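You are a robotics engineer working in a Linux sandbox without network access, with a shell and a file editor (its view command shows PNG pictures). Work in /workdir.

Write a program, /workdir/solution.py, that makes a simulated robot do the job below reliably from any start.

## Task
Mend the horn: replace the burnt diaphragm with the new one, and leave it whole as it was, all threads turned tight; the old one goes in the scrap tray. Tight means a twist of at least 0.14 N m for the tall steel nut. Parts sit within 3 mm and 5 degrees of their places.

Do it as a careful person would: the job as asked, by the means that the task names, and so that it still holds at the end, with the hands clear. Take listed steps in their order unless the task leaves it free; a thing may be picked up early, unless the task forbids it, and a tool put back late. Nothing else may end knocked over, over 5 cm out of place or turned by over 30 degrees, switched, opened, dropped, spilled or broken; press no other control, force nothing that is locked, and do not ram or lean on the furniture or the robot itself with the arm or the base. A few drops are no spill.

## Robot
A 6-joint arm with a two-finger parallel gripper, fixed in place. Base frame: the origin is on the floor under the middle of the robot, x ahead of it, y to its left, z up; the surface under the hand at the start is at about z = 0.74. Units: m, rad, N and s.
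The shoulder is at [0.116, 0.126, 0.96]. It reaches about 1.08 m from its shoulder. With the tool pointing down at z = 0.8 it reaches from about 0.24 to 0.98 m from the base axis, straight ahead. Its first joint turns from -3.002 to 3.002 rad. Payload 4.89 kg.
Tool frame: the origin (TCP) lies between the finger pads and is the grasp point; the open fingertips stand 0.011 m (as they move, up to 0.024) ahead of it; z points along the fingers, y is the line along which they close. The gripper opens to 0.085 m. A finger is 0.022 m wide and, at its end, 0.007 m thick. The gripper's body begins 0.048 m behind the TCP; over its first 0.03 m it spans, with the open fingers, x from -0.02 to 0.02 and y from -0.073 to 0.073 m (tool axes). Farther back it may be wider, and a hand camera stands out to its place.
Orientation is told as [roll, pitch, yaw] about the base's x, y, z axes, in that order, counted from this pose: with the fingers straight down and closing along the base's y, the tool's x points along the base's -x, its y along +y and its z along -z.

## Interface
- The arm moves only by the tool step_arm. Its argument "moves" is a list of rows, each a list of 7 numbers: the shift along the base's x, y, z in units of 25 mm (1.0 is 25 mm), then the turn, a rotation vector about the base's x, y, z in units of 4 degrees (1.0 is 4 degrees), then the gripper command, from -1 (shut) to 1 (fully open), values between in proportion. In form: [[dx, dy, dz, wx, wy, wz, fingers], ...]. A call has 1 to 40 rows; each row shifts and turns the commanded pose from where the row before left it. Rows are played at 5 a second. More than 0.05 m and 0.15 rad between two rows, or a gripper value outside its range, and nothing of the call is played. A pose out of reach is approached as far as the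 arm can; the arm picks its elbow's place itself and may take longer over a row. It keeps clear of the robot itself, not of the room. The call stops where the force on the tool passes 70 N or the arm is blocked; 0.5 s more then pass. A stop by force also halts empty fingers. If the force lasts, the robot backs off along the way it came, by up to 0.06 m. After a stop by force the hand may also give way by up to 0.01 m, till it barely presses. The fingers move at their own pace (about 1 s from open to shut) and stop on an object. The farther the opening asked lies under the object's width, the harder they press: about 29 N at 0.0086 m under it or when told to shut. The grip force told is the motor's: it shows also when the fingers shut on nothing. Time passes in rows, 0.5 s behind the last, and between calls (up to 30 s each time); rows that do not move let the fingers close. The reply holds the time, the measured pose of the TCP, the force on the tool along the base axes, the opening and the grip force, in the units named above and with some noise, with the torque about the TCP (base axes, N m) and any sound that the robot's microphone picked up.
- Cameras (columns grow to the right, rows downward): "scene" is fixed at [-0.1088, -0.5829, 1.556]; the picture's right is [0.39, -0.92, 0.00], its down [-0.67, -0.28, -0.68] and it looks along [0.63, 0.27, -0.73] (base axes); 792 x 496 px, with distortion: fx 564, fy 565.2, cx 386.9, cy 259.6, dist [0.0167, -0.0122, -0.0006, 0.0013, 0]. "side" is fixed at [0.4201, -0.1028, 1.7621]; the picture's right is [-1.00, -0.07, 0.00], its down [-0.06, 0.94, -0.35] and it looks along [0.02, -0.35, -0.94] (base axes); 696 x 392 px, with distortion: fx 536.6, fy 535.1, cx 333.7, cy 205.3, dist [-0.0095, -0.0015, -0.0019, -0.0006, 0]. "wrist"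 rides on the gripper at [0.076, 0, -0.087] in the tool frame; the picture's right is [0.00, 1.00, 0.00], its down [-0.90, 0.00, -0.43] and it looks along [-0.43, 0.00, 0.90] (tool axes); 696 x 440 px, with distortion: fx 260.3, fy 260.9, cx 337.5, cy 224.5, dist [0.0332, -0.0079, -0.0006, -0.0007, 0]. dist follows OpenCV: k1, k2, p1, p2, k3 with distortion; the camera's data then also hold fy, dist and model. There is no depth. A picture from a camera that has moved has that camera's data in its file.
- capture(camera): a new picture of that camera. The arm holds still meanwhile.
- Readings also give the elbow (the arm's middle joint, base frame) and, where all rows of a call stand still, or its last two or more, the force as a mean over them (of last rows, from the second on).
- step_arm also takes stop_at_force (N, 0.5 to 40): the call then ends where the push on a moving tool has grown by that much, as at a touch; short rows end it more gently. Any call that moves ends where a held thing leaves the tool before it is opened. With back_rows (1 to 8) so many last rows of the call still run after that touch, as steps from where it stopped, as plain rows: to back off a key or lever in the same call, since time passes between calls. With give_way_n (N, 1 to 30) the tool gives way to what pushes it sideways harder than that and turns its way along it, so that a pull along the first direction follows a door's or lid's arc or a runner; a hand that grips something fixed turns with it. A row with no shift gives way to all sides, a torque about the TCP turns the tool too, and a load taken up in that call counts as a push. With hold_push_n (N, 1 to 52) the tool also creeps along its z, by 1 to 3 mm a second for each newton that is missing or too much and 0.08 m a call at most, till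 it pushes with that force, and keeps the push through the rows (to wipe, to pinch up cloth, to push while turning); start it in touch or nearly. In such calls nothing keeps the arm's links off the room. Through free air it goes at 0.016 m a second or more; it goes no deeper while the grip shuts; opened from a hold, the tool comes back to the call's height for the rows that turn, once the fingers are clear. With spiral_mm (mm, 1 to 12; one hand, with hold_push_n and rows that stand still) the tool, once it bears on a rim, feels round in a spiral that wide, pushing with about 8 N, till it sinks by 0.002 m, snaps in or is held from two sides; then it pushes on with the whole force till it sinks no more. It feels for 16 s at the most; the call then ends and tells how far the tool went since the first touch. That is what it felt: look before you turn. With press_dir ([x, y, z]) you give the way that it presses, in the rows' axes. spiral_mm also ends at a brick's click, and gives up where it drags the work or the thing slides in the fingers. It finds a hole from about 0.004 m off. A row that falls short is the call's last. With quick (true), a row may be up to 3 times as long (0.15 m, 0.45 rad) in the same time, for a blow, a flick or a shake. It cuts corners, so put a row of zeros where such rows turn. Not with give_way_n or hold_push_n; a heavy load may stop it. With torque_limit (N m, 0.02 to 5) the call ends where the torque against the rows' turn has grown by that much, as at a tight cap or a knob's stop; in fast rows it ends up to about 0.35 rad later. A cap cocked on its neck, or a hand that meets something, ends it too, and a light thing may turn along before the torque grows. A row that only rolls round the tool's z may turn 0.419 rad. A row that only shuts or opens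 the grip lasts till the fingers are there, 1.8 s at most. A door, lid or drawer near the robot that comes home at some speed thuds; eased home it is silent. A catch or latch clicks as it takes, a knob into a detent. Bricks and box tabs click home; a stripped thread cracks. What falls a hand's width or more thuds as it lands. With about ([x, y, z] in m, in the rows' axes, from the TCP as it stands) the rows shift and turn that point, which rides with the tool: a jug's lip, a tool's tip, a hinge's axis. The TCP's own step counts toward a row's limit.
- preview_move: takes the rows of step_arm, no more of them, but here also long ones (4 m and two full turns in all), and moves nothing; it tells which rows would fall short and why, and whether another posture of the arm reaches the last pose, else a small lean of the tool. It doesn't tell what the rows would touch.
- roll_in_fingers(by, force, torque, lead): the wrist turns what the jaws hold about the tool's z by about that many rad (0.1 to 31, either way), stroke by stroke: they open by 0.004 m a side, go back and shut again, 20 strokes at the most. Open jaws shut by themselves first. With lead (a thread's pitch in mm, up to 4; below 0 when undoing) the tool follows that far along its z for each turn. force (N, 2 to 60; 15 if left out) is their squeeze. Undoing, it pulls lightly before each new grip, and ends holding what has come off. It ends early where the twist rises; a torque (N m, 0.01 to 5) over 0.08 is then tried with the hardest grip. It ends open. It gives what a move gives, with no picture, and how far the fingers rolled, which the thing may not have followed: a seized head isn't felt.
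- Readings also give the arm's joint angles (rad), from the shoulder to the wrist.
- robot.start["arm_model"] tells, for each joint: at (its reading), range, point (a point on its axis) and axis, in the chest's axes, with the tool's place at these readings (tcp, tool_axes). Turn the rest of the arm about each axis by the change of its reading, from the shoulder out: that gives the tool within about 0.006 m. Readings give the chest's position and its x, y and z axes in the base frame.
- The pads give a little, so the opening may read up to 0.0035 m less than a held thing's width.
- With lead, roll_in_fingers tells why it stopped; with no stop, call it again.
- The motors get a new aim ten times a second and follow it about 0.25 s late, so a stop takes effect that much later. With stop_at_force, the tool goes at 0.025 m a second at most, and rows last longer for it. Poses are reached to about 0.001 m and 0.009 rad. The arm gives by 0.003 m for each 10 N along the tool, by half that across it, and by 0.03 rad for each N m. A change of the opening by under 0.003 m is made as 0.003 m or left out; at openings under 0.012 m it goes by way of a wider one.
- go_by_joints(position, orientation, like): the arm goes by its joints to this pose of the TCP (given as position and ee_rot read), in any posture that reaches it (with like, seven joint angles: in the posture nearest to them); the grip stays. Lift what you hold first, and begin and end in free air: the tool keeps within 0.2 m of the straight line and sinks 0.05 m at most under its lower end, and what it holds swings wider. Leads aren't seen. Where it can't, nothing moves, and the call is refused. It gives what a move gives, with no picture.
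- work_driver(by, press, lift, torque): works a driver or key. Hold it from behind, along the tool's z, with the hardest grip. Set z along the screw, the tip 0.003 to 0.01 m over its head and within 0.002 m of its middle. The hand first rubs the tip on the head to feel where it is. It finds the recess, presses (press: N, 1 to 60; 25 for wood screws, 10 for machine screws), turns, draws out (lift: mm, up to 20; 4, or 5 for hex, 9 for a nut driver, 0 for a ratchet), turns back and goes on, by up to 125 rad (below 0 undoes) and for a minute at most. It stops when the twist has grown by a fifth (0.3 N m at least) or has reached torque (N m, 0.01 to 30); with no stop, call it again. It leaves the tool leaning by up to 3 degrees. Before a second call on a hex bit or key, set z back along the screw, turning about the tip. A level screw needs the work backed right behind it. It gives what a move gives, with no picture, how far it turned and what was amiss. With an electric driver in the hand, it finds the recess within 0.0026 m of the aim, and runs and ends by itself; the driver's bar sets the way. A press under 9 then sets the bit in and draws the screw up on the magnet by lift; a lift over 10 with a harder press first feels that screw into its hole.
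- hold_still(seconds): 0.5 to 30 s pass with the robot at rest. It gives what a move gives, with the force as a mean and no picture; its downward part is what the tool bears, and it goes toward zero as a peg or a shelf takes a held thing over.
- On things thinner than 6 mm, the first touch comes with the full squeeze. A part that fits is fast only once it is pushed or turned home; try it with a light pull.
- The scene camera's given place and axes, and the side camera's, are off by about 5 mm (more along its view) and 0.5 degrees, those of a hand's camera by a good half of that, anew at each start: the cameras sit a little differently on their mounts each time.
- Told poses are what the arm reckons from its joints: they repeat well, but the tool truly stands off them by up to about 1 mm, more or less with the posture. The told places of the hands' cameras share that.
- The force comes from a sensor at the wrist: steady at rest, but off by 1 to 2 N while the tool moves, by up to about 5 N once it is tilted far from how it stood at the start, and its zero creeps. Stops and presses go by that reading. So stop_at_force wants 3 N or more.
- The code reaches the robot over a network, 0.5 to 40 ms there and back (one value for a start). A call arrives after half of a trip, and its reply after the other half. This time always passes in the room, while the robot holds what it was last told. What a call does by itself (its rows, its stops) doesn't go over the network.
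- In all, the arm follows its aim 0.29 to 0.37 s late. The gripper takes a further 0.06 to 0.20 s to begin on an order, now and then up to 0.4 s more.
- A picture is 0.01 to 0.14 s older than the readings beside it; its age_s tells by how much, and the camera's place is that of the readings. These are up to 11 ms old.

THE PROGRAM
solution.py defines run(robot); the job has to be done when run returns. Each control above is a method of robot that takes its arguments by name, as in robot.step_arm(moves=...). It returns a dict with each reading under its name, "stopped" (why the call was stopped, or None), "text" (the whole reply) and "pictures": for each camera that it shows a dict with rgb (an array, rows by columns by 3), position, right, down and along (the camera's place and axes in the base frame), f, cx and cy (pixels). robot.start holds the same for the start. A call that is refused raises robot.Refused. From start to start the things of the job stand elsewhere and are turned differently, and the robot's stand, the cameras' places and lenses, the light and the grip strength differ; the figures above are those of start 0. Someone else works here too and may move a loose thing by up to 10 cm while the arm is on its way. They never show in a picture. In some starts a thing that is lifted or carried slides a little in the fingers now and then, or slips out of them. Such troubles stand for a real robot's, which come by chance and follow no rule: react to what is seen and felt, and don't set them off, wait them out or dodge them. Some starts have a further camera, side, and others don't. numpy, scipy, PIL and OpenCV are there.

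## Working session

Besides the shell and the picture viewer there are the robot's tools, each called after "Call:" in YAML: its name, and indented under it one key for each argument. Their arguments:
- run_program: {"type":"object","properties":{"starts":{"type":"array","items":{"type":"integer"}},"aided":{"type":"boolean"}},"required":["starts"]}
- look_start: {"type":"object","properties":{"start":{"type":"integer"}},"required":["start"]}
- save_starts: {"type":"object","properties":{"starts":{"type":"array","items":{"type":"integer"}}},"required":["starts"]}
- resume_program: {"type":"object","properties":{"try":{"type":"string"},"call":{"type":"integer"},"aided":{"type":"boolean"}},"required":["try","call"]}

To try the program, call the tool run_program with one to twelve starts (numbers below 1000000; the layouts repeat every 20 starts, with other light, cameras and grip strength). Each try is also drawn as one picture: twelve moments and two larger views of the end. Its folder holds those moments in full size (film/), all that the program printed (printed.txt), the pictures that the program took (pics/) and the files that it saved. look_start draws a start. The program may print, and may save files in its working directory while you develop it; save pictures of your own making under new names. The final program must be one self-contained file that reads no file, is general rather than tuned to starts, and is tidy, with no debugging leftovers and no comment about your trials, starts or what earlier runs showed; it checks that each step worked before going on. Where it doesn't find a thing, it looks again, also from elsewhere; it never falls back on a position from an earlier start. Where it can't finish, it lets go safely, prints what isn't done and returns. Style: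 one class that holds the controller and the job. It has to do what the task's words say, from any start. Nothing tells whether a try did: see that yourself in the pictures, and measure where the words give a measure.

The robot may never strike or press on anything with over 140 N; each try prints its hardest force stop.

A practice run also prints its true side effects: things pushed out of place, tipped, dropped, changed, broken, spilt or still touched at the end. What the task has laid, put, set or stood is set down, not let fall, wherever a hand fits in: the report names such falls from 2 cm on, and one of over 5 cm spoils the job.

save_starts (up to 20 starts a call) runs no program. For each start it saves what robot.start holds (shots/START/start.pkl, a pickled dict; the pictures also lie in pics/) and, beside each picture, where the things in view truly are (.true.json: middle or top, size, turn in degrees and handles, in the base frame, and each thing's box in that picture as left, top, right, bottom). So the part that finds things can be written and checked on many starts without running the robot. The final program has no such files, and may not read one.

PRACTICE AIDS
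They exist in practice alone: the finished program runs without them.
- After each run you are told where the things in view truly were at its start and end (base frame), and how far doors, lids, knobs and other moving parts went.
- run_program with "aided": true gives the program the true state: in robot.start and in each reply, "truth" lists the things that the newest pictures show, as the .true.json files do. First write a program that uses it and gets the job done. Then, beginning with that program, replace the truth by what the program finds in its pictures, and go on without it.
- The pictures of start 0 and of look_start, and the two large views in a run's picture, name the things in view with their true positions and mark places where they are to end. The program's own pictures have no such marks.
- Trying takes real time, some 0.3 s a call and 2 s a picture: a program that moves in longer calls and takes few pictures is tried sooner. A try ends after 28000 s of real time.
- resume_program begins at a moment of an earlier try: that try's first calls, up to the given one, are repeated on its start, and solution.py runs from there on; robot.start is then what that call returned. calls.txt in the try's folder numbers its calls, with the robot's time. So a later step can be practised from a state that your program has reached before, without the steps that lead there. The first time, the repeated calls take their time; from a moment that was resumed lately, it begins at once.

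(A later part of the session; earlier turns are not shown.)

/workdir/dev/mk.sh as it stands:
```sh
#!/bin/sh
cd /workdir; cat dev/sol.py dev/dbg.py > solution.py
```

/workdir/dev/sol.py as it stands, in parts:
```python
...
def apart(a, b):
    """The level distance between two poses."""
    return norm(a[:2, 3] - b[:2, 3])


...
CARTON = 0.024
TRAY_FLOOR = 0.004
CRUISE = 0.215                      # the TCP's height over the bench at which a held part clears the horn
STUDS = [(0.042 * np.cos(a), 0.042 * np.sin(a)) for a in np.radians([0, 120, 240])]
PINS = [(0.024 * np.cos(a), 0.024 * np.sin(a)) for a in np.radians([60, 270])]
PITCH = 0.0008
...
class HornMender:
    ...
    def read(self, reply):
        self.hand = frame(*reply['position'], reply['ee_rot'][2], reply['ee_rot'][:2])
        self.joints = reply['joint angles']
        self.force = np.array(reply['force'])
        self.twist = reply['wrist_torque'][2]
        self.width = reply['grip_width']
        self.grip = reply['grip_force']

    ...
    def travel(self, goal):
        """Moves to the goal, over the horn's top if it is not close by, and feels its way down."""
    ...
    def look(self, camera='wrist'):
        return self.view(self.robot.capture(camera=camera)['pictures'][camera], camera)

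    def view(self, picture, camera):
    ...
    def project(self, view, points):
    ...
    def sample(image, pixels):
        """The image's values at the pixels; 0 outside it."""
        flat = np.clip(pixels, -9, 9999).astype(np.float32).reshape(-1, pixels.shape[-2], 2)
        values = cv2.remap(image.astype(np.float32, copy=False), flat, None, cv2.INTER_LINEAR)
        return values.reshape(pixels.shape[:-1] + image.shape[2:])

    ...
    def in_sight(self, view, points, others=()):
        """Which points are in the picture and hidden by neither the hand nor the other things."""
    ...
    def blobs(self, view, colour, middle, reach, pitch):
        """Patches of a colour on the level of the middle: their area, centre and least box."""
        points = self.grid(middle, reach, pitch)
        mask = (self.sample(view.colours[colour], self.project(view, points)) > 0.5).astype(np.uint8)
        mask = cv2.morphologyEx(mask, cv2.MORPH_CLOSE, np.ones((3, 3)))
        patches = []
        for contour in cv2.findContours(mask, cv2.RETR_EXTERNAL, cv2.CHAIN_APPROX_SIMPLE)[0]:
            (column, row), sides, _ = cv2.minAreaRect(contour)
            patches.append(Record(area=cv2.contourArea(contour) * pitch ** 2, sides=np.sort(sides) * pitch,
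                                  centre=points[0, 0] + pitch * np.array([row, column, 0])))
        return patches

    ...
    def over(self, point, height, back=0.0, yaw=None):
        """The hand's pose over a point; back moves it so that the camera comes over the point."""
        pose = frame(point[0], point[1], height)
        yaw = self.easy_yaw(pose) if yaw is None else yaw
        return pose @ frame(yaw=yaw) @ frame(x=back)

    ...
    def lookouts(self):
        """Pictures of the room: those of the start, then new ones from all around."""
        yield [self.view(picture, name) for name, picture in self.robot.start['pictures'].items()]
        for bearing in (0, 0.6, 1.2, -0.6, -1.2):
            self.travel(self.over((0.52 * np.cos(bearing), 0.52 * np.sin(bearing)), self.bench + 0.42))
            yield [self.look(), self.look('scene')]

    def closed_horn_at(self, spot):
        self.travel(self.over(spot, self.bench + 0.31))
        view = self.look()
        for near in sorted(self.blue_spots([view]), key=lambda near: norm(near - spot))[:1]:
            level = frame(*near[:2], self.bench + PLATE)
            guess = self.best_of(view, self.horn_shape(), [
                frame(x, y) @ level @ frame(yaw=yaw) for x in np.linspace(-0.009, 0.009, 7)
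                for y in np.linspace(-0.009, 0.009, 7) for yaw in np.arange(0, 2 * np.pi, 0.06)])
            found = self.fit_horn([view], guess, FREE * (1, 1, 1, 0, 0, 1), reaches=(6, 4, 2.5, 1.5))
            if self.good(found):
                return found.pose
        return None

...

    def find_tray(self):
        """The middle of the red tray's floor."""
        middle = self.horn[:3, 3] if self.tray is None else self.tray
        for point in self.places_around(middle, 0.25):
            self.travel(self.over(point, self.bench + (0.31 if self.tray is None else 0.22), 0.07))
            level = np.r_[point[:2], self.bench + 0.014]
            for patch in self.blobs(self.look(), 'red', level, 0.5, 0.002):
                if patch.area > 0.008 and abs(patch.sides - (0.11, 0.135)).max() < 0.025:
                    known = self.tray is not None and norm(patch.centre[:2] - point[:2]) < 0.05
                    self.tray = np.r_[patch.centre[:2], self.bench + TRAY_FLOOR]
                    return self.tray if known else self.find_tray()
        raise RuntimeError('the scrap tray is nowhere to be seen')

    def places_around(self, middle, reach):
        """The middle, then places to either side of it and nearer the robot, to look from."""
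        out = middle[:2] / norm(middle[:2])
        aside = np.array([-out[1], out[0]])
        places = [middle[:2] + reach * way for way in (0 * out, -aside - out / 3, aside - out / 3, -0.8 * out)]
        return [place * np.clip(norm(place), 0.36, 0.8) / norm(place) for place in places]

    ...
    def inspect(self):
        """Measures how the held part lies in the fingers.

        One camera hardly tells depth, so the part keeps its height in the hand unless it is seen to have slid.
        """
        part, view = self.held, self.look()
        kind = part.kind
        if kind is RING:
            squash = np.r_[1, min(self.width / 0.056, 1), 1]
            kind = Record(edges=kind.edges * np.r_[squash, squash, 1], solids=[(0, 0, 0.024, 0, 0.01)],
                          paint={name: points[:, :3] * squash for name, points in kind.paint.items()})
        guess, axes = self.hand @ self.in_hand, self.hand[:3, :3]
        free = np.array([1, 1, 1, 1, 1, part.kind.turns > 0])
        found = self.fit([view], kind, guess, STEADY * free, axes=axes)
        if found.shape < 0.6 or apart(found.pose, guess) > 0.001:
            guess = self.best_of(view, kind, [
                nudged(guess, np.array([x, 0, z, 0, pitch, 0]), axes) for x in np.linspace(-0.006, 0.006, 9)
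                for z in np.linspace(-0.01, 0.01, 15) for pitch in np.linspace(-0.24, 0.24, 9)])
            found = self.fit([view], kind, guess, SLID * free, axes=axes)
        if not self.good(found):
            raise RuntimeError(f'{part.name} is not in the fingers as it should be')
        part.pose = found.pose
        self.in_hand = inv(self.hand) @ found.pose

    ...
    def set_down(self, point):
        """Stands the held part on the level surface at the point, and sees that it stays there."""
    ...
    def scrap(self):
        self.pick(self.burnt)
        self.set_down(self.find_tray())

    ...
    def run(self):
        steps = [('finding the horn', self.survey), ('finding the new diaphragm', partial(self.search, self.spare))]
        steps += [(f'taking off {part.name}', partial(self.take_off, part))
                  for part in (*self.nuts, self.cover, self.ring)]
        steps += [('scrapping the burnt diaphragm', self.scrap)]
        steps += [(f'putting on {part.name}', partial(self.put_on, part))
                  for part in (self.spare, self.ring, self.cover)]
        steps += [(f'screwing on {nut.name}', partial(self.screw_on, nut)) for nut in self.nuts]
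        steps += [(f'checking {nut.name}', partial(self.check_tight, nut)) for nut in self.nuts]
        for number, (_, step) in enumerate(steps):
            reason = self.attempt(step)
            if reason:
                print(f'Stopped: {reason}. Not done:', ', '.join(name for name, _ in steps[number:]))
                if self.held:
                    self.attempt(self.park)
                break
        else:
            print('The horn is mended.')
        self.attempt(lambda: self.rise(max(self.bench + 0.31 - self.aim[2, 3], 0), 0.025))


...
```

```bash
cd /workdir && python - <<'EOF'
import re
s=open('dev/sol.py').read()
a=s.index("    def find_tray(self):"); b=s.index("    def places_around(self")
s=s[:a]+'''    def tray_spots(self, view):
        """Places that look like the middle of the red tray, the likeliest first."""
        patches = self.blobs(view, 'red', np.array([0.5, 0, self.bench + 0.014]), 0.9, 0.003)
        misfits = [abs(patch.sides - TRAY).max() + 0.1 * (patch.area < 0.75 * patch.sides.prod()) for patch in patches]
        return [np.r_[patches[k].centre[:2], self.bench + TRAY_FLOOR] for k in np.argsort(misfits) if misfits[k] < 0.025]

    def tray_near(self, spot, height):
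        """The middle of the tray's floor, once it is seen from right over it, or None."""
        for _ in range(3):
            self.travel(self.over(spot, self.bench + height, 0.045))
            spots = [other for other in self.tray_spots(self.look()) if norm(other - spot) < 0.15]
            if not spots:
                return None
            shift, spot = norm(spots[0] - spot), spots[0]
            if shift < 0.025:
                return spot
        return None

    def find_tray(self):
        """Looks for the tray where it was last seen, then all around."""
        def spots():
            if self.tray is not None:
                yield from ((self.tray, CRUISE), (self.tray, HIGH))
            for views in self.lookouts():
                yield from ((spot, HIGH) for view in views for spot in self.tray_spots(view))
        trays = (self.tray_near(spot, height) for spot, height in spots())
        self.tray = next((tray for tray in trays if tray is not None), None)
        if self.tray is None:
            raise RuntimeError('the scrap tray is nowhere to be seen')

'''+s[b:]
s=s.replace('''        mask = (self.sample(view.colours[colour], self.project(view, points)) > 0.5).astype(np.uint8)
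        mask = cv2.morphologyEx(mask, cv2.MORPH_CLOSE, np.ones((3, 3)))''','''        mask = self.sample(view.colours[colour], self.project(view, points)) > 0.5
        if self.held:
            mask[mask] = self.in_sight(view, points[mask], [(self.held.kind, self.held.pose)])
        mask = cv2.morphologyEx(mask.astype(np.uint8), cv2.MORPH_CLOSE, np.ones((3, 3)))''')
s=s.replace("TRAY_FLOOR = 0.004\n","TRAY = np.array([0.11, 0.138])      # the sides of the tray's patch of red\nTRAY_FLOOR = 0.004\n")
s=s.replace("clears the horn\n","clears the horn\nHIGH = 0.31                         # and the one at which it clears everything\n")
s=s.replace("self.bench + 0.31","self.bench + HIGH")
s=s.replace('''        self.set_down(self.find_tray())''','''        self.find_tray()
        self.set_down(self.tray)''')
s=s.replace("steps = [('finding the horn', self.survey), ('finding the new diaphragm', partial(self.search, self.spare))]","steps = [('finding the horn', self.survey), ('finding the new diaphragm', partial(self.search, self.spare)),\n                 ('finding the scrap tray', self.find_tray)]")
s=s.replace("apart(found.pose, guess) > 0.001:","apart(found.pose, guess) > 0.0015:")
open('dev/sol.py','w').write(s)
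EOF
sh dev/mk.sh; grep -n "HIGH" dev/sol.py
```

```text
78:HIGH = 0.31                         # and the one at which it clears everything
558:        self.travel(self.over(spot, self.bench + HIGH))
580:        self.move(self.over(horn[:3, 3], self.bench + HIGH))
690:                yield from ((self.tray, CRUISE), (self.tray, HIGH))
692:                yield from ((spot, HIGH) for view in views for spot in self.tray_spots(view))
1103:        self.attempt(lambda: self.rise(max(self.bench + HIGH - self.aim[2, 3], 0), 0.025))
```

Call:
run_program:
  starts: [4,6,7,8,10,11,12,13,14,15,16,17]
  aided: true

```text
start 4: the program ran to its end; ended at 1211 s after 656 calls; force stops 0; side effects: none; picture: runs/018_start4/film.png
truly, at the start (base frame, m): new diaphragm middle [0.599, 0.154, 0.773], turned -44.0 degrees; blue rear cover middle [0.584, 0.31, 0.864], turned -90.0 degrees; tall steel nut middle [0.626, 0.31, 0.866], turned -90.0 degrees; tall steel nut middle [0.563, 0.346, 0.866], turned -90.0 degrees; tall steel nut middle [0.563, 0.274, 0.866], turned -90.0 degrees; scrap tray top [0.533, -0.005, 0.744], turned -79.0 degrees; horn body middle [0.584, 0.31, 0.799], turned -90.0 degrees
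truly, at the end (base frame, m): new diaphragm middle [0.584, 0.31, 0.851], turned -90.0 degrees; blue rear cover middle [0.584, 0.311, 0.864], turned -90.0 degrees; tall steel nut middle [0.474, 0.265, 0.756], turned -7.0 degrees; tall steel nut middle [0.563, 0.347, 0.866], turned -75.0 degrees; tall steel nut middle [0.626, 0.31, 0.866], turned -38.0 degrees; burnt diaphragm middle [0.534, -0.005, 0.753], turned -107.0 degrees; scrap tray top [0.533, -0.005, 0.744], turned -79.0 degrees; horn body middle [0.584, 0.31, 0.799], turned -90.0 degrees; green spares carton middle [0.599, 0.154, 0.752], turned -69.0 degrees; scrap tray middle [0.533, -0.005, 0.751], turned -79.0 degrees
Trying again: nut 3 could not be made out from close by
Trying again: the fingers did not close on nut 3
Trying again: nut 3 could not be made out from close by
Trying again: nut 3 could not be made out from close by
Trying again: nut 3 could not be made out from close by
Trying again: nut 3 could not be made out from close by
Stopped: nut 3 could not be made out from close by. Not done: screwing on nut 3, checking nut 1, checking nut 2, checking nut 3

start 6: the program ran to its end; ended at 1177 s after 675 calls; force stops 0; side effects: horn body was pushed out of place; picture: runs/018_start6/film.png
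truly, at the start (base frame, m): new diaphragm middle [0.552, 0.054, 0.773], turned -41.0 degrees; blue rear cover middle [0.584, 0.21, 0.864], turned -90.0 degrees; tall steel nut middle [0.626, 0.21, 0.866], turned -90.0 degrees; tall steel nut middle [0.563, 0.247, 0.866], turned -90.0 degrees; tall steel nut middle [0.563, 0.174, 0.866], turned -90.0 degrees; scrap tray top [0.529, -0.112, 0.744], turned -74.0 degrees; black thumb nut middle [0.519, -0.258, 0.75], turned -90.0 degrees; scrap tray middle [0.529, -0.112, 0.751], turned -74.0 degrees; rubber pad middle [0.536, -0.33, 0.762], turned -90.0 degrees; black thumb nut middle [0.566, -0.258, 0.75], turned -90.0 degrees; blue relay middle [0.616, -0.252, 0.753], turned -98.0 degrees; disc rest middle [0.579, -0.33, 0.75], turned -90.0 degrees; clamp disc middle [0.622, -0.33, 0.762], turned -90.0 degrees; ring transformer middle [0.539, -0.425, 0.755], turned -90.0 degrees; green spares carton middle [0.552, 0.053, 0.752], turned -66.0 degrees; wing nut middle [0.619, -0.425, 0.748], turned -60.0 degrees
truly, at the end (base frame, m): new diaphragm middle [0.681, 0.379, 0.851], turned -76.0 degrees; blue rear cover middle [0.681, 0.379, 0.864], turned -77.0 degrees; tall steel nut middle [0.721, 0.389, 0.866], turned 36.0 degrees; tall steel nut middle [0.652, 0.41, 0.866], turned 23.0 degrees; tall steel nut middle [0.39, 0.235, 0.749], turned 93.0 degrees; burnt diaphragm middle [0.529, -0.112, 0.753], turned -120.0 degrees; scrap tray top [0.529, -0.112, 0.744], turned -74.0 degrees; horn body middle [0.68, 0.379, 0.799], turned -77.0 degrees; green spares carton middle [0.552, 0.053, 0.752], turned -66.0 degrees; horn tweeter leaflet middle [0.827, 0.061, 0.873], turned -86.0 degrees
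Trying again: nut 3 has left the fingers
Trying again: nut 3 has left the fingers
Trying again: nut 3 could not be made out from close by
Trying again: nut 3 has left the fingers
Trying again: nut 3 is nowhere to be seen
Trying again: nut 3 is nowhere to be seen
Stopped: nut 3 is nowhere to be seen. Not done: screwing on nut 3, checking nut 1, checking nut 2, checking nut 3

start 7: the program ran to its end; ended at 1170 s after 643 calls; force stops 0; side effects: none; picture: runs/018_start7/film.png
truly, at the start (base frame, m): new diaphragm middle [0.58, -0.002, 0.773], turned -64.0 degrees; blue rear cover middle [0.584, 0.21, 0.864], turned -90.0 degrees; tall steel nut middle [0.626, 0.21, 0.866], turned -90.0 degrees; tall steel nut middle [0.563, 0.246, 0.866], turned -90.0 degrees; tall steel nut middle [0.563, 0.174, 0.866], turned -90.0 degrees; scrap tray top [0.444, -0.126, 0.744], turned -78.0 degrees; horn body middle [0.584, 0.21, 0.799], turned -90.0 degrees
truly, at the end (base frame, m): new diaphragm middle [0.585, 0.21, 0.851], turned -90.0 degrees; blue rear cover middle [0.586, 0.209, 0.864], turned -90.0 degrees; tall steel nut middle [0.627, 0.21, 0.866], turned -5.0 degrees; tall steel nut middle [0.564, 0.246, 0.866], turned 0.0 degrees; tall steel nut middle [0.564, 0.173, 0.866], turned 13.0 degrees; burnt diaphragm middle [0.445, -0.126, 0.753], turned -128.0 degrees; scrap tray top [0.444, -0.126, 0.744], turned -78.0 degrees; horn body middle [0.585, 0.21, 0.799], turned -90.0 degrees; green spares carton middle [0.58, -0.002, 0.752], turned -89.0 degrees; horn tweeter leaflet middle [0.879, 0.058, 0.873], turned -79.0 degrees; scrap tray middle [0.444, -0.126, 0.751], turned -78.0 degrees
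The horn is mended.

start 8: the program ran to its end; ended at 1148 s after 674 calls; force stops 0; side effects: horn body was pushed out of place; picture: runs/018_start8/film.png
truly, at the start (base frame, m): new diaphragm middle [0.561, 0.001, 0.773], turned -50.0 degrees; blue rear cover middle [0.584, 0.21, 0.864], turned -90.0 degrees; tall steel nut middle [0.626, 0.21, 0.866], turned -90.0 degrees; tall steel nut middle [0.563, 0.246, 0.866], turned -90.0 degrees; tall steel nut middle [0.563, 0.174, 0.866], turned -90.0 degrees; scrap tray top [0.68, -0.074, 0.744], turned -91.0 degrees; horn body middle [0.584, 0.21, 0.799], turned -90.0 degrees; green spares carton middle [0.561, 0.001, 0.752], turned -75.0 degrees
truly, at the end (base frame, m): new diaphragm middle [0.647, 0.266, 0.851], turned -88.0 degrees; blue rear cover middle [0.647, 0.266, 0.864], turned -88.0 degrees; tall steel nut middle [0.689, 0.268, 0.866], turned 174.0 degrees; tall steel nut middle [0.625, 0.302, 0.866], turned 1.0 degrees; tall steel nut middle [0.382, 0.243, 0.749], turned 148.0 degrees; burnt diaphragm middle [0.68, -0.074, 0.753], turned -109.0 degrees; scrap tray top [0.68, -0.074, 0.744], turned -91.0 degrees; horn body middle [0.647, 0.266, 0.799], turned -88.0 degrees; green spares carton middle [0.561, 0.001, 0.752], turned -75.0 degrees
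Trying again: nut 1 has left the fingers
Trying again: the damping ring has left the fingers
Trying again: nut 3 could not be made out from close by
Trying again: nut 3 could not be made out from close by
Trying again: nut 3 has left the fingers
Trying again: nut 3 has left the fingers
Trying again: nut 3 has left the fingers
Trying again: nut 3 is nowhere to be seen
Stopped: nut 3 is nowhere to be seen. Not done: screwing on nut 3, checking nut 1, checking nut 2, checking nut 3

start 10: the program ran to its end; ended at 1191 s after 674 calls; force stops 0; side effects: none; picture: runs/018_start10/film.png
truly, at the start (base frame, m): new diaphragm middle [0.526, -0.443, 0.773], turned -99.0 degrees; blue rear cover middle [0.667, -0.3, 0.864], turned -135.0 degrees; tall steel nut middle [0.697, -0.33, 0.866], turned -135.0 degrees; tall steel nut middle [0.678, -0.259, 0.866], turned -135.0 degrees; tall steel nut middle [0.627, -0.311, 0.866], turned -135.0 degrees; scrap tray top [0.402, -0.513, 0.744], turned -135.0 degrees; scrap tray middle [0.402, -0.513, 0.751], turned -135.0 degrees; black thumb nut middle [0.291, -0.585, 0.75], turned -135.0 degrees; black thumb nut middle [0.324, -0.618, 0.75], turned -135.0 degrees; green spares carton middle [0.526, -0.443, 0.752], turned -124.0 degrees; rubber pad middle [0.252, -0.648, 0.762], turned -135.0 degrees; blue relay middle [0.363, -0.649, 0.753], turned -143.0 degrees; disc rest middle [0.282, -0.678, 0.75], turned -135.0 degrees; clamp disc middle [0.313, -0.709, 0.762], turned -135.0 degrees; ring transformer middle [0.187, -0.717, 0.755], turned -135.0 degrees
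truly, at the end (base frame, m): new diaphragm middle [0.668, -0.3, 0.851], turned -135.0 degrees; blue rear cover middle [0.668, -0.3, 0.864], turned -135.0 degrees; tall steel nut middle [0.698, -0.329, 0.866], turned -94.0 degrees; tall steel nut middle [0.679, -0.259, 0.866], turned -141.0 degrees; tall steel nut middle [0.628, -0.31, 0.866], turned -28.0 degrees; burnt diaphragm middle [0.403, -0.514, 0.753], turned -159.0 degrees; scrap tray top [0.402, -0.513, 0.744], turned -135.0 degrees; horn body middle [0.668, -0.299, 0.799], turned -135.0 degrees; green spares carton middle [0.526, -0.443, 0.752], turned -124.0 degrees; horn tweeter leaflet middle [0.851, -0.563, 0.873], turned -142.0 degrees; scrap tray middle [0.402, -0.513, 0.751], turned -135.0 degrees
The horn is mended.

start 11: the program ran to its end; ended at 1163 s after 662 calls; force stops 0; side effects: none; picture: runs/018_start11/film.png
truly, at the start (base frame, m): new diaphragm middle [0.5, 0.247, 0.773], turned -64.0 degrees; blue rear cover middle [0.534, 0.41, 0.864], turned -90.0 degrees; tall steel nut middle [0.576, 0.41, 0.866], turned -90.0 degrees; tall steel nut middle [0.513, 0.446, 0.866], turned -90.0 degrees; tall steel nut middle [0.513, 0.374, 0.866], turned -90.0 degrees; scrap tray top [0.616, 0.114, 0.744], turned -90.0 degrees; green spares carton middle [0.5, 0.247, 0.752], turned -89.0 degrees; horn body middle [0.534, 0.41, 0.799], turned -90.0 degrees; scrap tray middle [0.616, 0.114, 0.751], turned -90.0 degrees; black thumb nut middle [0.469, -0.058, 0.75], turned -90.0 degrees; black thumb nut middle [0.516, -0.058, 0.75], turned -90.0 degrees; blue relay middle [0.566, -0.052, 0.753], turned -98.0 degrees
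truly, at the end (base frame, m): new diaphragm middle [0.534, 0.41, 0.851], turned -90.0 degrees; blue rear cover middle [0.534, 0.41, 0.864], turned -90.0 degrees; tall steel nut middle [0.576, 0.41, 0.866], turned -74.0 degrees; tall steel nut middle [0.513, 0.446, 0.866], turned -68.0 degrees; tall steel nut middle [0.513, 0.374, 0.866], turned -74.0 degrees; burnt diaphragm middle [0.616, 0.115, 0.753], turned -92.0 degrees; scrap tray top [0.616, 0.114, 0.744], turned -90.0 degrees; horn body middle [0.534, 0.41, 0.799], turned -90.0 degrees; green spares carton middle [0.5, 0.247, 0.752], turned -89.0 degrees; scrap tray middle [0.616, 0.114, 0.751], turned -90.0 degrees; horn tweeter leaflet middle [0.861, 0.211, 0.873], turned -90.0 degrees
Trying again: the damping ring has left the fingers
The horn is mended.

start 12: the program ran to its end; ended at 1152 s after 637 calls; force stops 0; side effects: none; picture: runs/018_start12/film.png
truly, at the start (base frame, m): new diaphragm middle [0.549, -0.384, 0.773], turned -108.0 degrees; blue rear cover middle [0.667, -0.3, 0.864], turned -135.0 degrees; tall steel nut middle [0.697, -0.33, 0.866], turned -135.0 degrees; tall steel nut middle [0.678, -0.259, 0.866], turned -135.0 degrees; tall steel nut middle [0.627, -0.311, 0.866], turned -135.0 degrees; scrap tray top [0.508, -0.563, 0.744], turned -134.0 degrees
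truly, at the end (base frame, m): new diaphragm middle [0.668, -0.3, 0.851], turned -134.0 degrees; blue rear cover middle [0.667, -0.3, 0.864], turned -134.0 degrees; tall steel nut middle [0.698, -0.329, 0.866], turned -51.0 degrees; tall steel nut middle [0.679, -0.259, 0.866], turned -52.0 degrees; tall steel nut middle [0.628, -0.311, 0.866], turned -55.0 degrees; burnt diaphragm middle [0.507, -0.563, 0.753], turned -152.0 degrees; scrap tray top [0.508, -0.563, 0.744], turned -134.0 degrees; horn body middle [0.668, -0.3, 0.799], turned -135.0 degrees; green spares carton middle [0.549, -0.384, 0.752], turned -133.0 degrees; horn tweeter leaflet middle [0.708, -0.647, 0.873], turned -145.0 degrees; scrap tray middle [0.508, -0.563, 0.751], turned -134.0 degrees
The horn is mended.

start 13: the program ran to its end; ended at 1169 s after 687 calls; force stops 0; side effects: none; picture: runs/018_start13/film.png
truly, at the start (base frame, m): new diaphragm middle [0.582, 0.112, 0.773], turned -71.0 degrees; blue rear cover middle [0.584, 0.26, 0.864], turned -90.0 degrees; tall steel nut middle [0.626, 0.26, 0.866], turned -90.0 degrees; tall steel nut middle [0.563, 0.296, 0.866], turned -90.0 degrees; tall steel nut middle [0.563, 0.224, 0.866], turned -90.0 degrees; scrap tray top [0.554, -0.061, 0.744], turned -103.0 degrees; horn body middle [0.584, 0.26, 0.799], turned -90.0 degrees; green spares carton middle [0.582, 0.112, 0.752], turned -96.0 degrees
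truly, at the end (base frame, m): new diaphragm middle [0.584, 0.26, 0.851], turned -89.0 degrees; blue rear cover middle [0.584, 0.26, 0.864], turned -90.0 degrees; tall steel nut middle [0.626, 0.26, 0.866], turned 8.0 degrees; tall steel nut middle [0.563, 0.297, 0.866], turned 18.0 degrees; tall steel nut middle [0.474, 0.108, 0.749], turned 104.0 degrees; burnt diaphragm middle [0.555, -0.06, 0.753], turned -113.0 degrees; scrap tray top [0.554, -0.061, 0.744], turned -103.0 degrees; horn body middle [0.584, 0.26, 0.799], turned -90.0 degrees; green spares carton middle [0.582, 0.112, 0.752], turned -96.0 degrees
Trying again: nut 3 is nowhere to be seen
Trying again: nut 3 is nowhere to be seen
Trying again: nut 3 is nowhere to be seen
Trying again: nut 3 could not be made out from close by
Trying again: nut 3 is nowhere to be seen
Trying again: nut 3 is nowhere to be seen
Stopped: nut 3 is nowhere to be seen. Not done: screwing on nut 3, checking nut 1, checking nut 2, checking nut 3

start 14: the program ran to its end; ended at 1163 s after 636 calls; force stops 0; side effects: none; picture: runs/018_start14/film.png
truly, at the start (base frame, m): new diaphragm middle [0.529, -0.379, 0.773], turned -87.0 degrees; blue rear cover middle [0.667, -0.3, 0.864], turned -135.0 degrees; tall steel nut middle [0.697, -0.33, 0.866], turned -135.0 degrees; tall steel nut middle [0.678, -0.259, 0.866], turned -135.0 degrees; tall steel nut middle [0.627, -0.311, 0.866], turned -135.0 degrees; scrap tray top [0.434, -0.522, 0.744], turned -116.0 degrees
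truly, at the end (base frame, m): new diaphragm middle [0.668, -0.3, 0.851], turned -135.0 degrees; blue rear cover middle [0.667, -0.3, 0.864], turned -135.0 degrees; tall steel nut middle [0.698, -0.33, 0.866], turned -93.0 degrees; tall steel nut middle [0.679, -0.259, 0.866], turned -87.0 degrees; tall steel nut middle [0.627, -0.311, 0.866], turned -52.0 degrees; burnt diaphragm middle [0.435, -0.523, 0.753], turned -157.0 degrees; scrap tray top [0.434, -0.522, 0.744], turned -116.0 degrees; horn body middle [0.668, -0.3, 0.799], turned -135.0 degrees; green spares carton middle [0.529, -0.379, 0.752], turned -112.0 degrees; horn tweeter leaflet middle [0.724, -0.629, 0.873], turned -138.0 degrees; scrap tray middle [0.434, -0.522, 0.751], turned -116.0 degrees
The horn is mended.

start 15: the program ran to its end; ended at 1161 s after 648 calls; force stops 0; side effects: none; picture: runs/018_start15/film.png
truly, at the start (base frame, m): new diaphragm middle [0.497, 0.1, 0.773], turned -68.0 degrees; blue rear cover middle [0.534, 0.26, 0.864], turned -90.0 degrees; tall steel nut middle [0.576, 0.26, 0.866], turned -90.0 degrees; tall steel nut middle [0.513, 0.297, 0.866], turned -90.0 degrees; tall steel nut middle [0.513, 0.224, 0.866], turned -90.0 degrees; scrap tray top [0.631, 0.039, 0.744], turned -81.0 degrees; scrap tray middle [0.631, 0.039, 0.751], turned -81.0 degrees; green spares carton middle [0.497, 0.1, 0.752], turned -93.0 degrees; horn tweeter leaflet middle [0.849, 0.131, 0.873], turned -93.0 degrees; blue relay middle [0.566, -0.202, 0.753], turned -98.0 degrees; horn body middle [0.534, 0.26, 0.799], turned -90.0 degrees; black thumb nut middle [0.516, -0.208, 0.75], turned -90.0 degrees; black thumb nut middle [0.469, -0.208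, 0.75], turned -90.0 degrees; clamp disc middle [0.572, -0.28, 0.762], turned -90.0 degrees; rubber pad middle [0.486, -0.28, 0.762], turned -90.0 degrees; disc rest middle [0.529, -0.28, 0.75], turned -90.0 degrees
truly, at the end (base frame, m): new diaphragm middle [0.534, 0.262, 0.851], turned -90.0 degrees; blue rear cover middle [0.534, 0.262, 0.864], turned -90.0 degrees; tall steel nut middle [0.576, 0.261, 0.866], turned -174.0 degrees; tall steel nut middle [0.513, 0.298, 0.866], turned 11.0 degrees; tall steel nut middle [0.513, 0.225, 0.866], turned -1.0 degrees; burnt diaphragm middle [0.632, 0.039, 0.753], turned -100.0 degrees; scrap tray top [0.631, 0.039, 0.744], turned -81.0 degrees; horn body middle [0.534, 0.261, 0.799], turned -90.0 degrees; green spares carton middle [0.497, 0.1, 0.752], turned -93.0 degrees; scrap tray middle [0.631, 0.039, 0.751], turned -81.0 degrees; horn tweeter leaflet middle [0.849, 0.131, 0.873], turned -93.0 degrees
Trying again: nut 1 has left the fingers
The horn is mended.

start 16: the program ran to its end; ended at 1108 s after 610 calls; force stops 0; side effects: none; picture: runs/018_start16/film.png
truly, at the start (base frame, m): new diaphragm middle [0.45, -0.399, 0.773], turned -116.0 degrees; blue rear cover middle [0.597, -0.3, 0.864], turned -135.0 degrees; tall steel nut middle [0.626, -0.33, 0.866], turned -135.0 degrees; tall steel nut middle [0.608, -0.259, 0.866], turned -135.0 degrees; tall steel nut middle [0.556, -0.311, 0.866], turned -135.0 degrees; scrap tray top [0.327, -0.465, 0.744], turned -130.0 degrees; black thumb nut middle [0.22, -0.585, 0.75], turned -135.0 degrees; rubber pad middle [0.181, -0.648, 0.762], turned -135.0 degrees; black thumb nut middle [0.253, -0.618, 0.75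], turned -135.0 degrees; disc rest middle [0.211, -0.678, 0.75], turned -135.0 degrees; ring transformer middle [0.116, -0.717, 0.755], turned -135.0 degrees; clamp disc middle [0.242, -0.709, 0.762], turned -135.0 degrees; blue relay middle [0.293, -0.649, 0.753], turned -143.0 degrees; scrap tray middle [0.327, -0.465, 0.751], turned -130.0 degrees; wing nut middle [0.173, -0.774, 0.748], turned -105.0 degrees
truly, at the end (base frame, m): new diaphragm middle [0.597, -0.3, 0.851], turned -135.0 degrees; blue rear cover middle [0.597, -0.3, 0.864], turned -136.0 degrees; tall steel nut middle [0.627, -0.33, 0.866], turned -27.0 degrees; tall steel nut middle [0.608, -0.259, 0.866], turned -98.0 degrees; tall steel nut middle [0.556, -0.311, 0.866], turned -57.0 degrees; burnt diaphragm middle [0.334, -0.474, 0.753], turned -164.0 degrees; scrap tray top [0.327, -0.465, 0.744], turned -130.0 degrees; horn body middle [0.597, -0.3, 0.799], turned -135.0 degrees; green spares carton middle [0.45, -0.399, 0.752], turned -141.0 degrees; scrap tray middle [0.327, -0.465, 0.751], turned -130.0 degrees; horn tweeter leaflet middle [0.655, -0.677, 0.873], turned -133.0 degrees
The horn is mended.

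start 17: the program ran to its end; ended at 1186 s after 630 calls; force stops 0; side effects: none; picture: runs/018_start17/film.png
truly, at the start (base frame, m): new diaphragm middle [0.484, 0.055, 0.773], turned -35.0 degrees; blue rear cover middle [0.534, 0.21, 0.864], turned -90.0 degrees; tall steel nut middle [0.576, 0.21, 0.866], turned -90.0 degrees; tall steel nut middle [0.513, 0.247, 0.866], turned -90.0 degrees; tall steel nut middle [0.513, 0.174, 0.866], turned -90.0 degrees; scrap tray top [0.448, -0.109, 0.744], turned -115.0 degrees; horn body middle [0.534, 0.21, 0.799], turned -90.0 degrees; green spares carton middle [0.484, 0.055, 0.752], turned -60.0 degrees; horn tweeter leaflet middle [0.799, 0.022, 0.873], turned -108.0 degrees; scrap tray middle [0.448, -0.109, 0.751], turned -115.0 degrees
truly, at the end (base frame, m): new diaphragm middle [0.534, 0.21, 0.851], turned -89.0 degrees; blue rear cover middle [0.534, 0.211, 0.864], turned -90.0 degrees; tall steel nut middle [0.576, 0.21, 0.866], turned -46.0 degrees; tall steel nut middle [0.513, 0.246, 0.866], turned -42.0 degrees; tall steel nut middle [0.513, 0.173, 0.866], turned -51.0 degrees; burnt diaphragm middle [0.449, -0.109, 0.753], turned -125.0 degrees; scrap tray top [0.448, -0.109, 0.744], turned -115.0 degrees; horn body middle [0.534, 0.21, 0.799], turned -90.0 degrees; green spares carton middle [0.484, 0.055, 0.752], turned -60.0 degrees; horn tweeter leaflet middle [0.799, 0.022, 0.873], turned -108.0 degrees; scrap tray middle [0.448, -0.109, 0.751], turned -115.0 degrees
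Trying again: the fingers met something on their way to nut 2
The horn is mended.
```

```bash
cd /workdir && for s in 4 6 8 13 11 15 17; do echo "== $s"; grep -n -B1 "TROUBLE" runs/018_start$s/log.txt | cut -c1-200 | grep -v '^--' | head -24; done
```

```text
== 4
650-   FIT steel nut measure<locate<search BAD shape 0.53 col 1.00 seen 0.12 d [ 0.39  4.68 -5.99] [-0.84  4.81  0.48] tilt 5.9 
651:TROUBLE RuntimeError('nut 3 could not be made out from close by')
735-599 1095.3 move<rise<close_on<pick 6 p [0.474, 0.2614, 0.8155] r [0.078, -0.054, 0.258] q -0.014 F [-1.5, 0.0, -0.4] Tz 0.0 w 0.0262 0.1
736:TROUBLE RuntimeError('the fingers did not close on nut 3')
762-   FIT steel nut measure<locate<search BAD shape 0.35 col 0.96 seen 0.79 d [-1.63  0.1  -8.15] [-1.07  3.64  0.03] tilt 4.2 ERR [ -0.99   0.01 -18.39] yaw -83.4 tilt 180
763:TROUBLE RuntimeError('nut 3 could not be made out from close by')
781-   FIT steel nut measure<locate<search BAD shape 0.41 col 0.99 seen 0.74 d [ 1.53  3.56 -2.41] [ 7.81 -3.35 -0.01] tilt 6.9 ERR [ 0.57  0.39 -9.32] yaw -83.5 tilt 180
782:TROUBLE RuntimeError('nut 3 could not be made out from close by')
799-   FIT steel nut measure<locate<search BAD shape 0.36 col 0.92 seen 0.78 d [-1.34 -0.15 -5.12] [-1.74  3.06  0.06] tilt 5.9 ERR [ -1.3   -0.36 -19.3 ] yaw -83.5 tilt 180
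800:TROUBLE RuntimeError('nut 3 could not be made out from close by')
821-   FIT steel nut measure<locate<search BAD shape 0.39 col 0.92 seen 0.71 d [ 2.09  1.71 -7.33] [ 1.63 -2.79 -0.02] tilt 1.2 ERR [  0.55   0.68 -18.41] yaw -83.4 tilt 180
822:TROUBLE RuntimeError('nut 3 could not be made out from close by')
== 6
684-562 999.1 move<rise<travel<bring_to_seat 8 p [0.4179, 0.2604, 0.909] r [-0.004, 0.0, 0.33] q -0.007 F [-1.3, -0.6, 0.0] Tz -0.01 w 0.0 32.6 !! ['stopped in row 5: the held thing left the tool; the
685:TROUBLE RuntimeError('nut 3 has left the fingers')
725-588 1049.4 move<travel<bring_to_seat<start_thread 9 p [0.5761, 0.2212, 0.9551] r [0.014, 0.009, 0.073] q 0.084 F [-1.4, 0.2, -0.5] Tz -0.02 w 0.0 29.9 !! ['heard: thud', 'stopped in row 6: the hel
726:TROUBLE RuntimeError('nut 3 has left the fingers')
763-   FIT steel nut measure<locate<search BAD shape 0.44 col 0.88 seen 0.78 d [-3.01 -1.37  5.11] [0.82 9.11 0.25] tilt 13.0 ERR [-7.29  2.37 13.31] yaw -111.8 tilt 0
764:TROUBLE RuntimeError('nut 3 could not be made out from close by')
809-640 1119.4 move<travel<refind_horn<check_horn 6 p [0.6407, 0.3285, 1.0407] r [-0.002, 0.0, 0.311] q 0.002 F [-1.7, 0.2, 0.6] Tz 0.01 w 0.0 30.5 !! ['stopped in row 6: the held thing left the tool;
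810:TROUBLE RuntimeError('nut 3 has left the fingers')
827-657 1145.2 CAPTURE two_views<search<approach<pick newdia [0.681, 0.379, 0.851] y-76.0 t0; bluecov [0.681, 0.379, 0.864] y-77.0 t0; tallnut [0.721, 0.389, 0.866] y36.0 t0; tallnut [0.652, 0.41, 0.8
828:TROUBLE RuntimeError('nut 3 is nowhere to be seen')
845-674 1173.4 CAPTURE two_views<search<approach<pick newdia [0.681, 0.379, 0.851] y-76.0 t0; bluecov [0.681, 0.379, 0.864] y-77.0 t0; tallnut [0.721, 0.389, 0.866] y36.0 t0; tallnut [0.652, 0.41, 0.8
846:TROUBLE RuntimeError('nut 3 is nowhere to be seen')
== 8
107-91 152.9 move<rise<travel<park 4 p [0.6261, 0.2108, 0.9552] r [0.004, 0.0, 2.983] q -2.848 F [0.3, -0.5, -0.4] Tz -0.02 w 0.0 21.2 !! ['stopped in row 4: the held thing left the tool; the commande
108:TROUBLE RuntimeError('nut 1 has left the fingers')
349-286 497.0 lower<travel<set_down<park 18 p [0.3347, 0.1653, 0.8248] r [-0.002, 0.002, 0.111] q -0.002 F [0.5, 0.2, 0.8] Tz -0.02 w 0.0456 0.1 !! ['stopped in row 14: the held thing left the tool; t
350:TROUBLE RuntimeError('the damping ring has left the fingers')
705-   FIT steel nut measure<locate<search BAD shape 0.19 col 0.66 seen 0.77 d [-10.3    0.43   2.38] [ 0.31 18.98 -1.64] tilt 20.3 ERR [-12.6    2.45  12.73] yaw 99.2 tilt 0
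706:TROUBLE RuntimeError('nut 3 could not be made out from close by')
726-   FIT steel nut measure<locate<search BAD shape 0.00 col 0.00 seen 0.00 d [ -0.62   8.5  -10.37] [ 7.64 -1.59 -0.3 ] tilt 2.4 ERR [1.27 0.87 0.57] yaw -89.0 tilt 0
727:TROUBLE RuntimeError('nut 3 could not be made out from close by')
762-604 1050.8 move<rise<travel<bring_to_seat 4 p [0.5636, 0.2476, 0.956] r [-0.003, -0.002, 0.265] q -0.047 F [0.2, 0.0, 0.0] Tz -0.02 w 0.0 32.0 !! ['stopped in row 3: the held thing left the tool; 
763:TROUBLE RuntimeError('nut 3 has left the fingers')
800-629 1083.6 move<rise<travel<bring_to_seat 4 p [0.5646, 0.2661, 0.9563] r [-0.07, -0.032, 1.316] q -1.063 F [0.1, -0.1, 0.2] Tz -0.01 w 0.0 31.9 !! ['stopped in row 4: the held thing left the tool;
801:TROUBLE RuntimeError('nut 3 has left the fingers')
834-655 1117.3 move<travel<bring_to_seat<start_thread 4 p [0.6189, 0.2452, 0.9558] r [0.003, 0.002, 0.17] q 0.021 F [-0.2, -0.4, 0.5] Tz -0.05 w 0.0 32.4 !! ['stopped in row 1: the held thing left the
835:TROUBLE RuntimeError('nut 3 has left the fingers')
853-673 1144.7 CAPTURE two_views<search<approach<pick newdia [0.647, 0.266, 0.851] y-88.0 t0; bluecov [0.647, 0.266, 0.864] y-88.0 t0; tallnut [0.689, 0.268, 0.866] y174.0 t0; tallnut [0.625, 0.302, 0
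854:TROUBLE RuntimeError('nut 3 is nowhere to be seen')
== 13
743-605 1040.8 CAPTURE two_views<search<approach<pick newdia [0.584, 0.26, 0.851] y-89.0 t0; bluecov [0.584, 0.26, 0.864] y-90.0 t0; tallnut [0.626, 0.26, 0.866] y8.0 t0; tallnut [0.563, 0.297, 0.866]
744:TROUBLE RuntimeError('nut 3 is nowhere to be seen')
768-622 1068.0 CAPTURE two_views<search<approach<pick newdia [0.584, 0.26, 0.851] y-89.0 t0; bluecov [0.584, 0.26, 0.864] y-90.0 t0; tallnut [0.626, 0.26, 0.866] y8.0 t0; tallnut [0.563, 0.297, 0.866]
769:TROUBLE RuntimeError('nut 3 is nowhere to be seen')
794-   FIT steel nut measure<spot_part<search BAD shape 0.58 col 0.89 seen 0.10 d [ 0.5  -5.09 -0.43] [0.14 2.85 0.  ] tilt 2.9 ERR [-15.49 -18.85  -4.95] yaw -97.9 tilt 0
795:TROUBLE RuntimeError('nut 3 is nowhere to be seen')
811-   FIT steel nut measure<locate<search BAD shape 0.13 col 0.58 seen 0.73 d [-0.6  -1.24  2.41] [-1.88 -1.71 -0.02] tilt 3.6 ERR [-8.71 -9.28 14.88] yaw -107.8 tilt 0
812:TROUBLE RuntimeError('nut 3 could not be made out from close by')
848-   FIT steel nut measure<spot_part<search GOOD shape 0.81 col 1.00 seen 0.72 d [ 10.87   7.61 -14.98] [ 0.5  -1.98  0.  ] tilt 2.0 ERR [-2.34 -0.84  4.51] yaw -107.9 tilt 0
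849:TROUBLE RuntimeError('nut 3 is nowhere to be seen')
880-   FIT steel nut measure<spot_part<search GOOD shape 0.66 col 1.00 seen 0.77 d [ 4.2   2.87 -2.95] [ 4.34 -2.11  0.  ] tilt 4.8 ERR [1.06 1.97 0.49] yaw -98.0 tilt 0
881:TROUBLE RuntimeError('nut 3 is nowhere to be seen')
== 11
307-261 459.3 lower<travel<set_down<park 18 p [0.3689, 0.509, 0.8841] r [0.003, 0.0, 0.799] q -0.002 F [0.2, 0.6, 0.9] Tz 0.03 w 0.046 0.0 !! ['heard: thud', 'stopped in row 8: the held thing left the
308:TROUBLE RuntimeError('the damping ring has left the fingers')
== 15
108-92 160.4 move<rise<travel<park 4 p [0.5761, 0.2603, 0.9553] r [0.0, 0.002, 3.084] q -2.85 F [0.0, -0.6, 0.6] Tz 0.0 w 0.0 22.8 !! ['stopped in row 4: the held thing left the tool; the commanded po
109:TROUBLE RuntimeError('nut 1 has left the fingers')
== 17
711-598 1143.5 move<rise<approach<check_tight 6 p [0.5138, 0.2456, 0.9272] r [-0.004, -0.002, 0.26] q -0.024 F [-0.3, 0.5, 0.5] Tz 0.01 w 0.0261 0.3
712:TROUBLE RuntimeError('the fingers met something on their way to nut 2')
```

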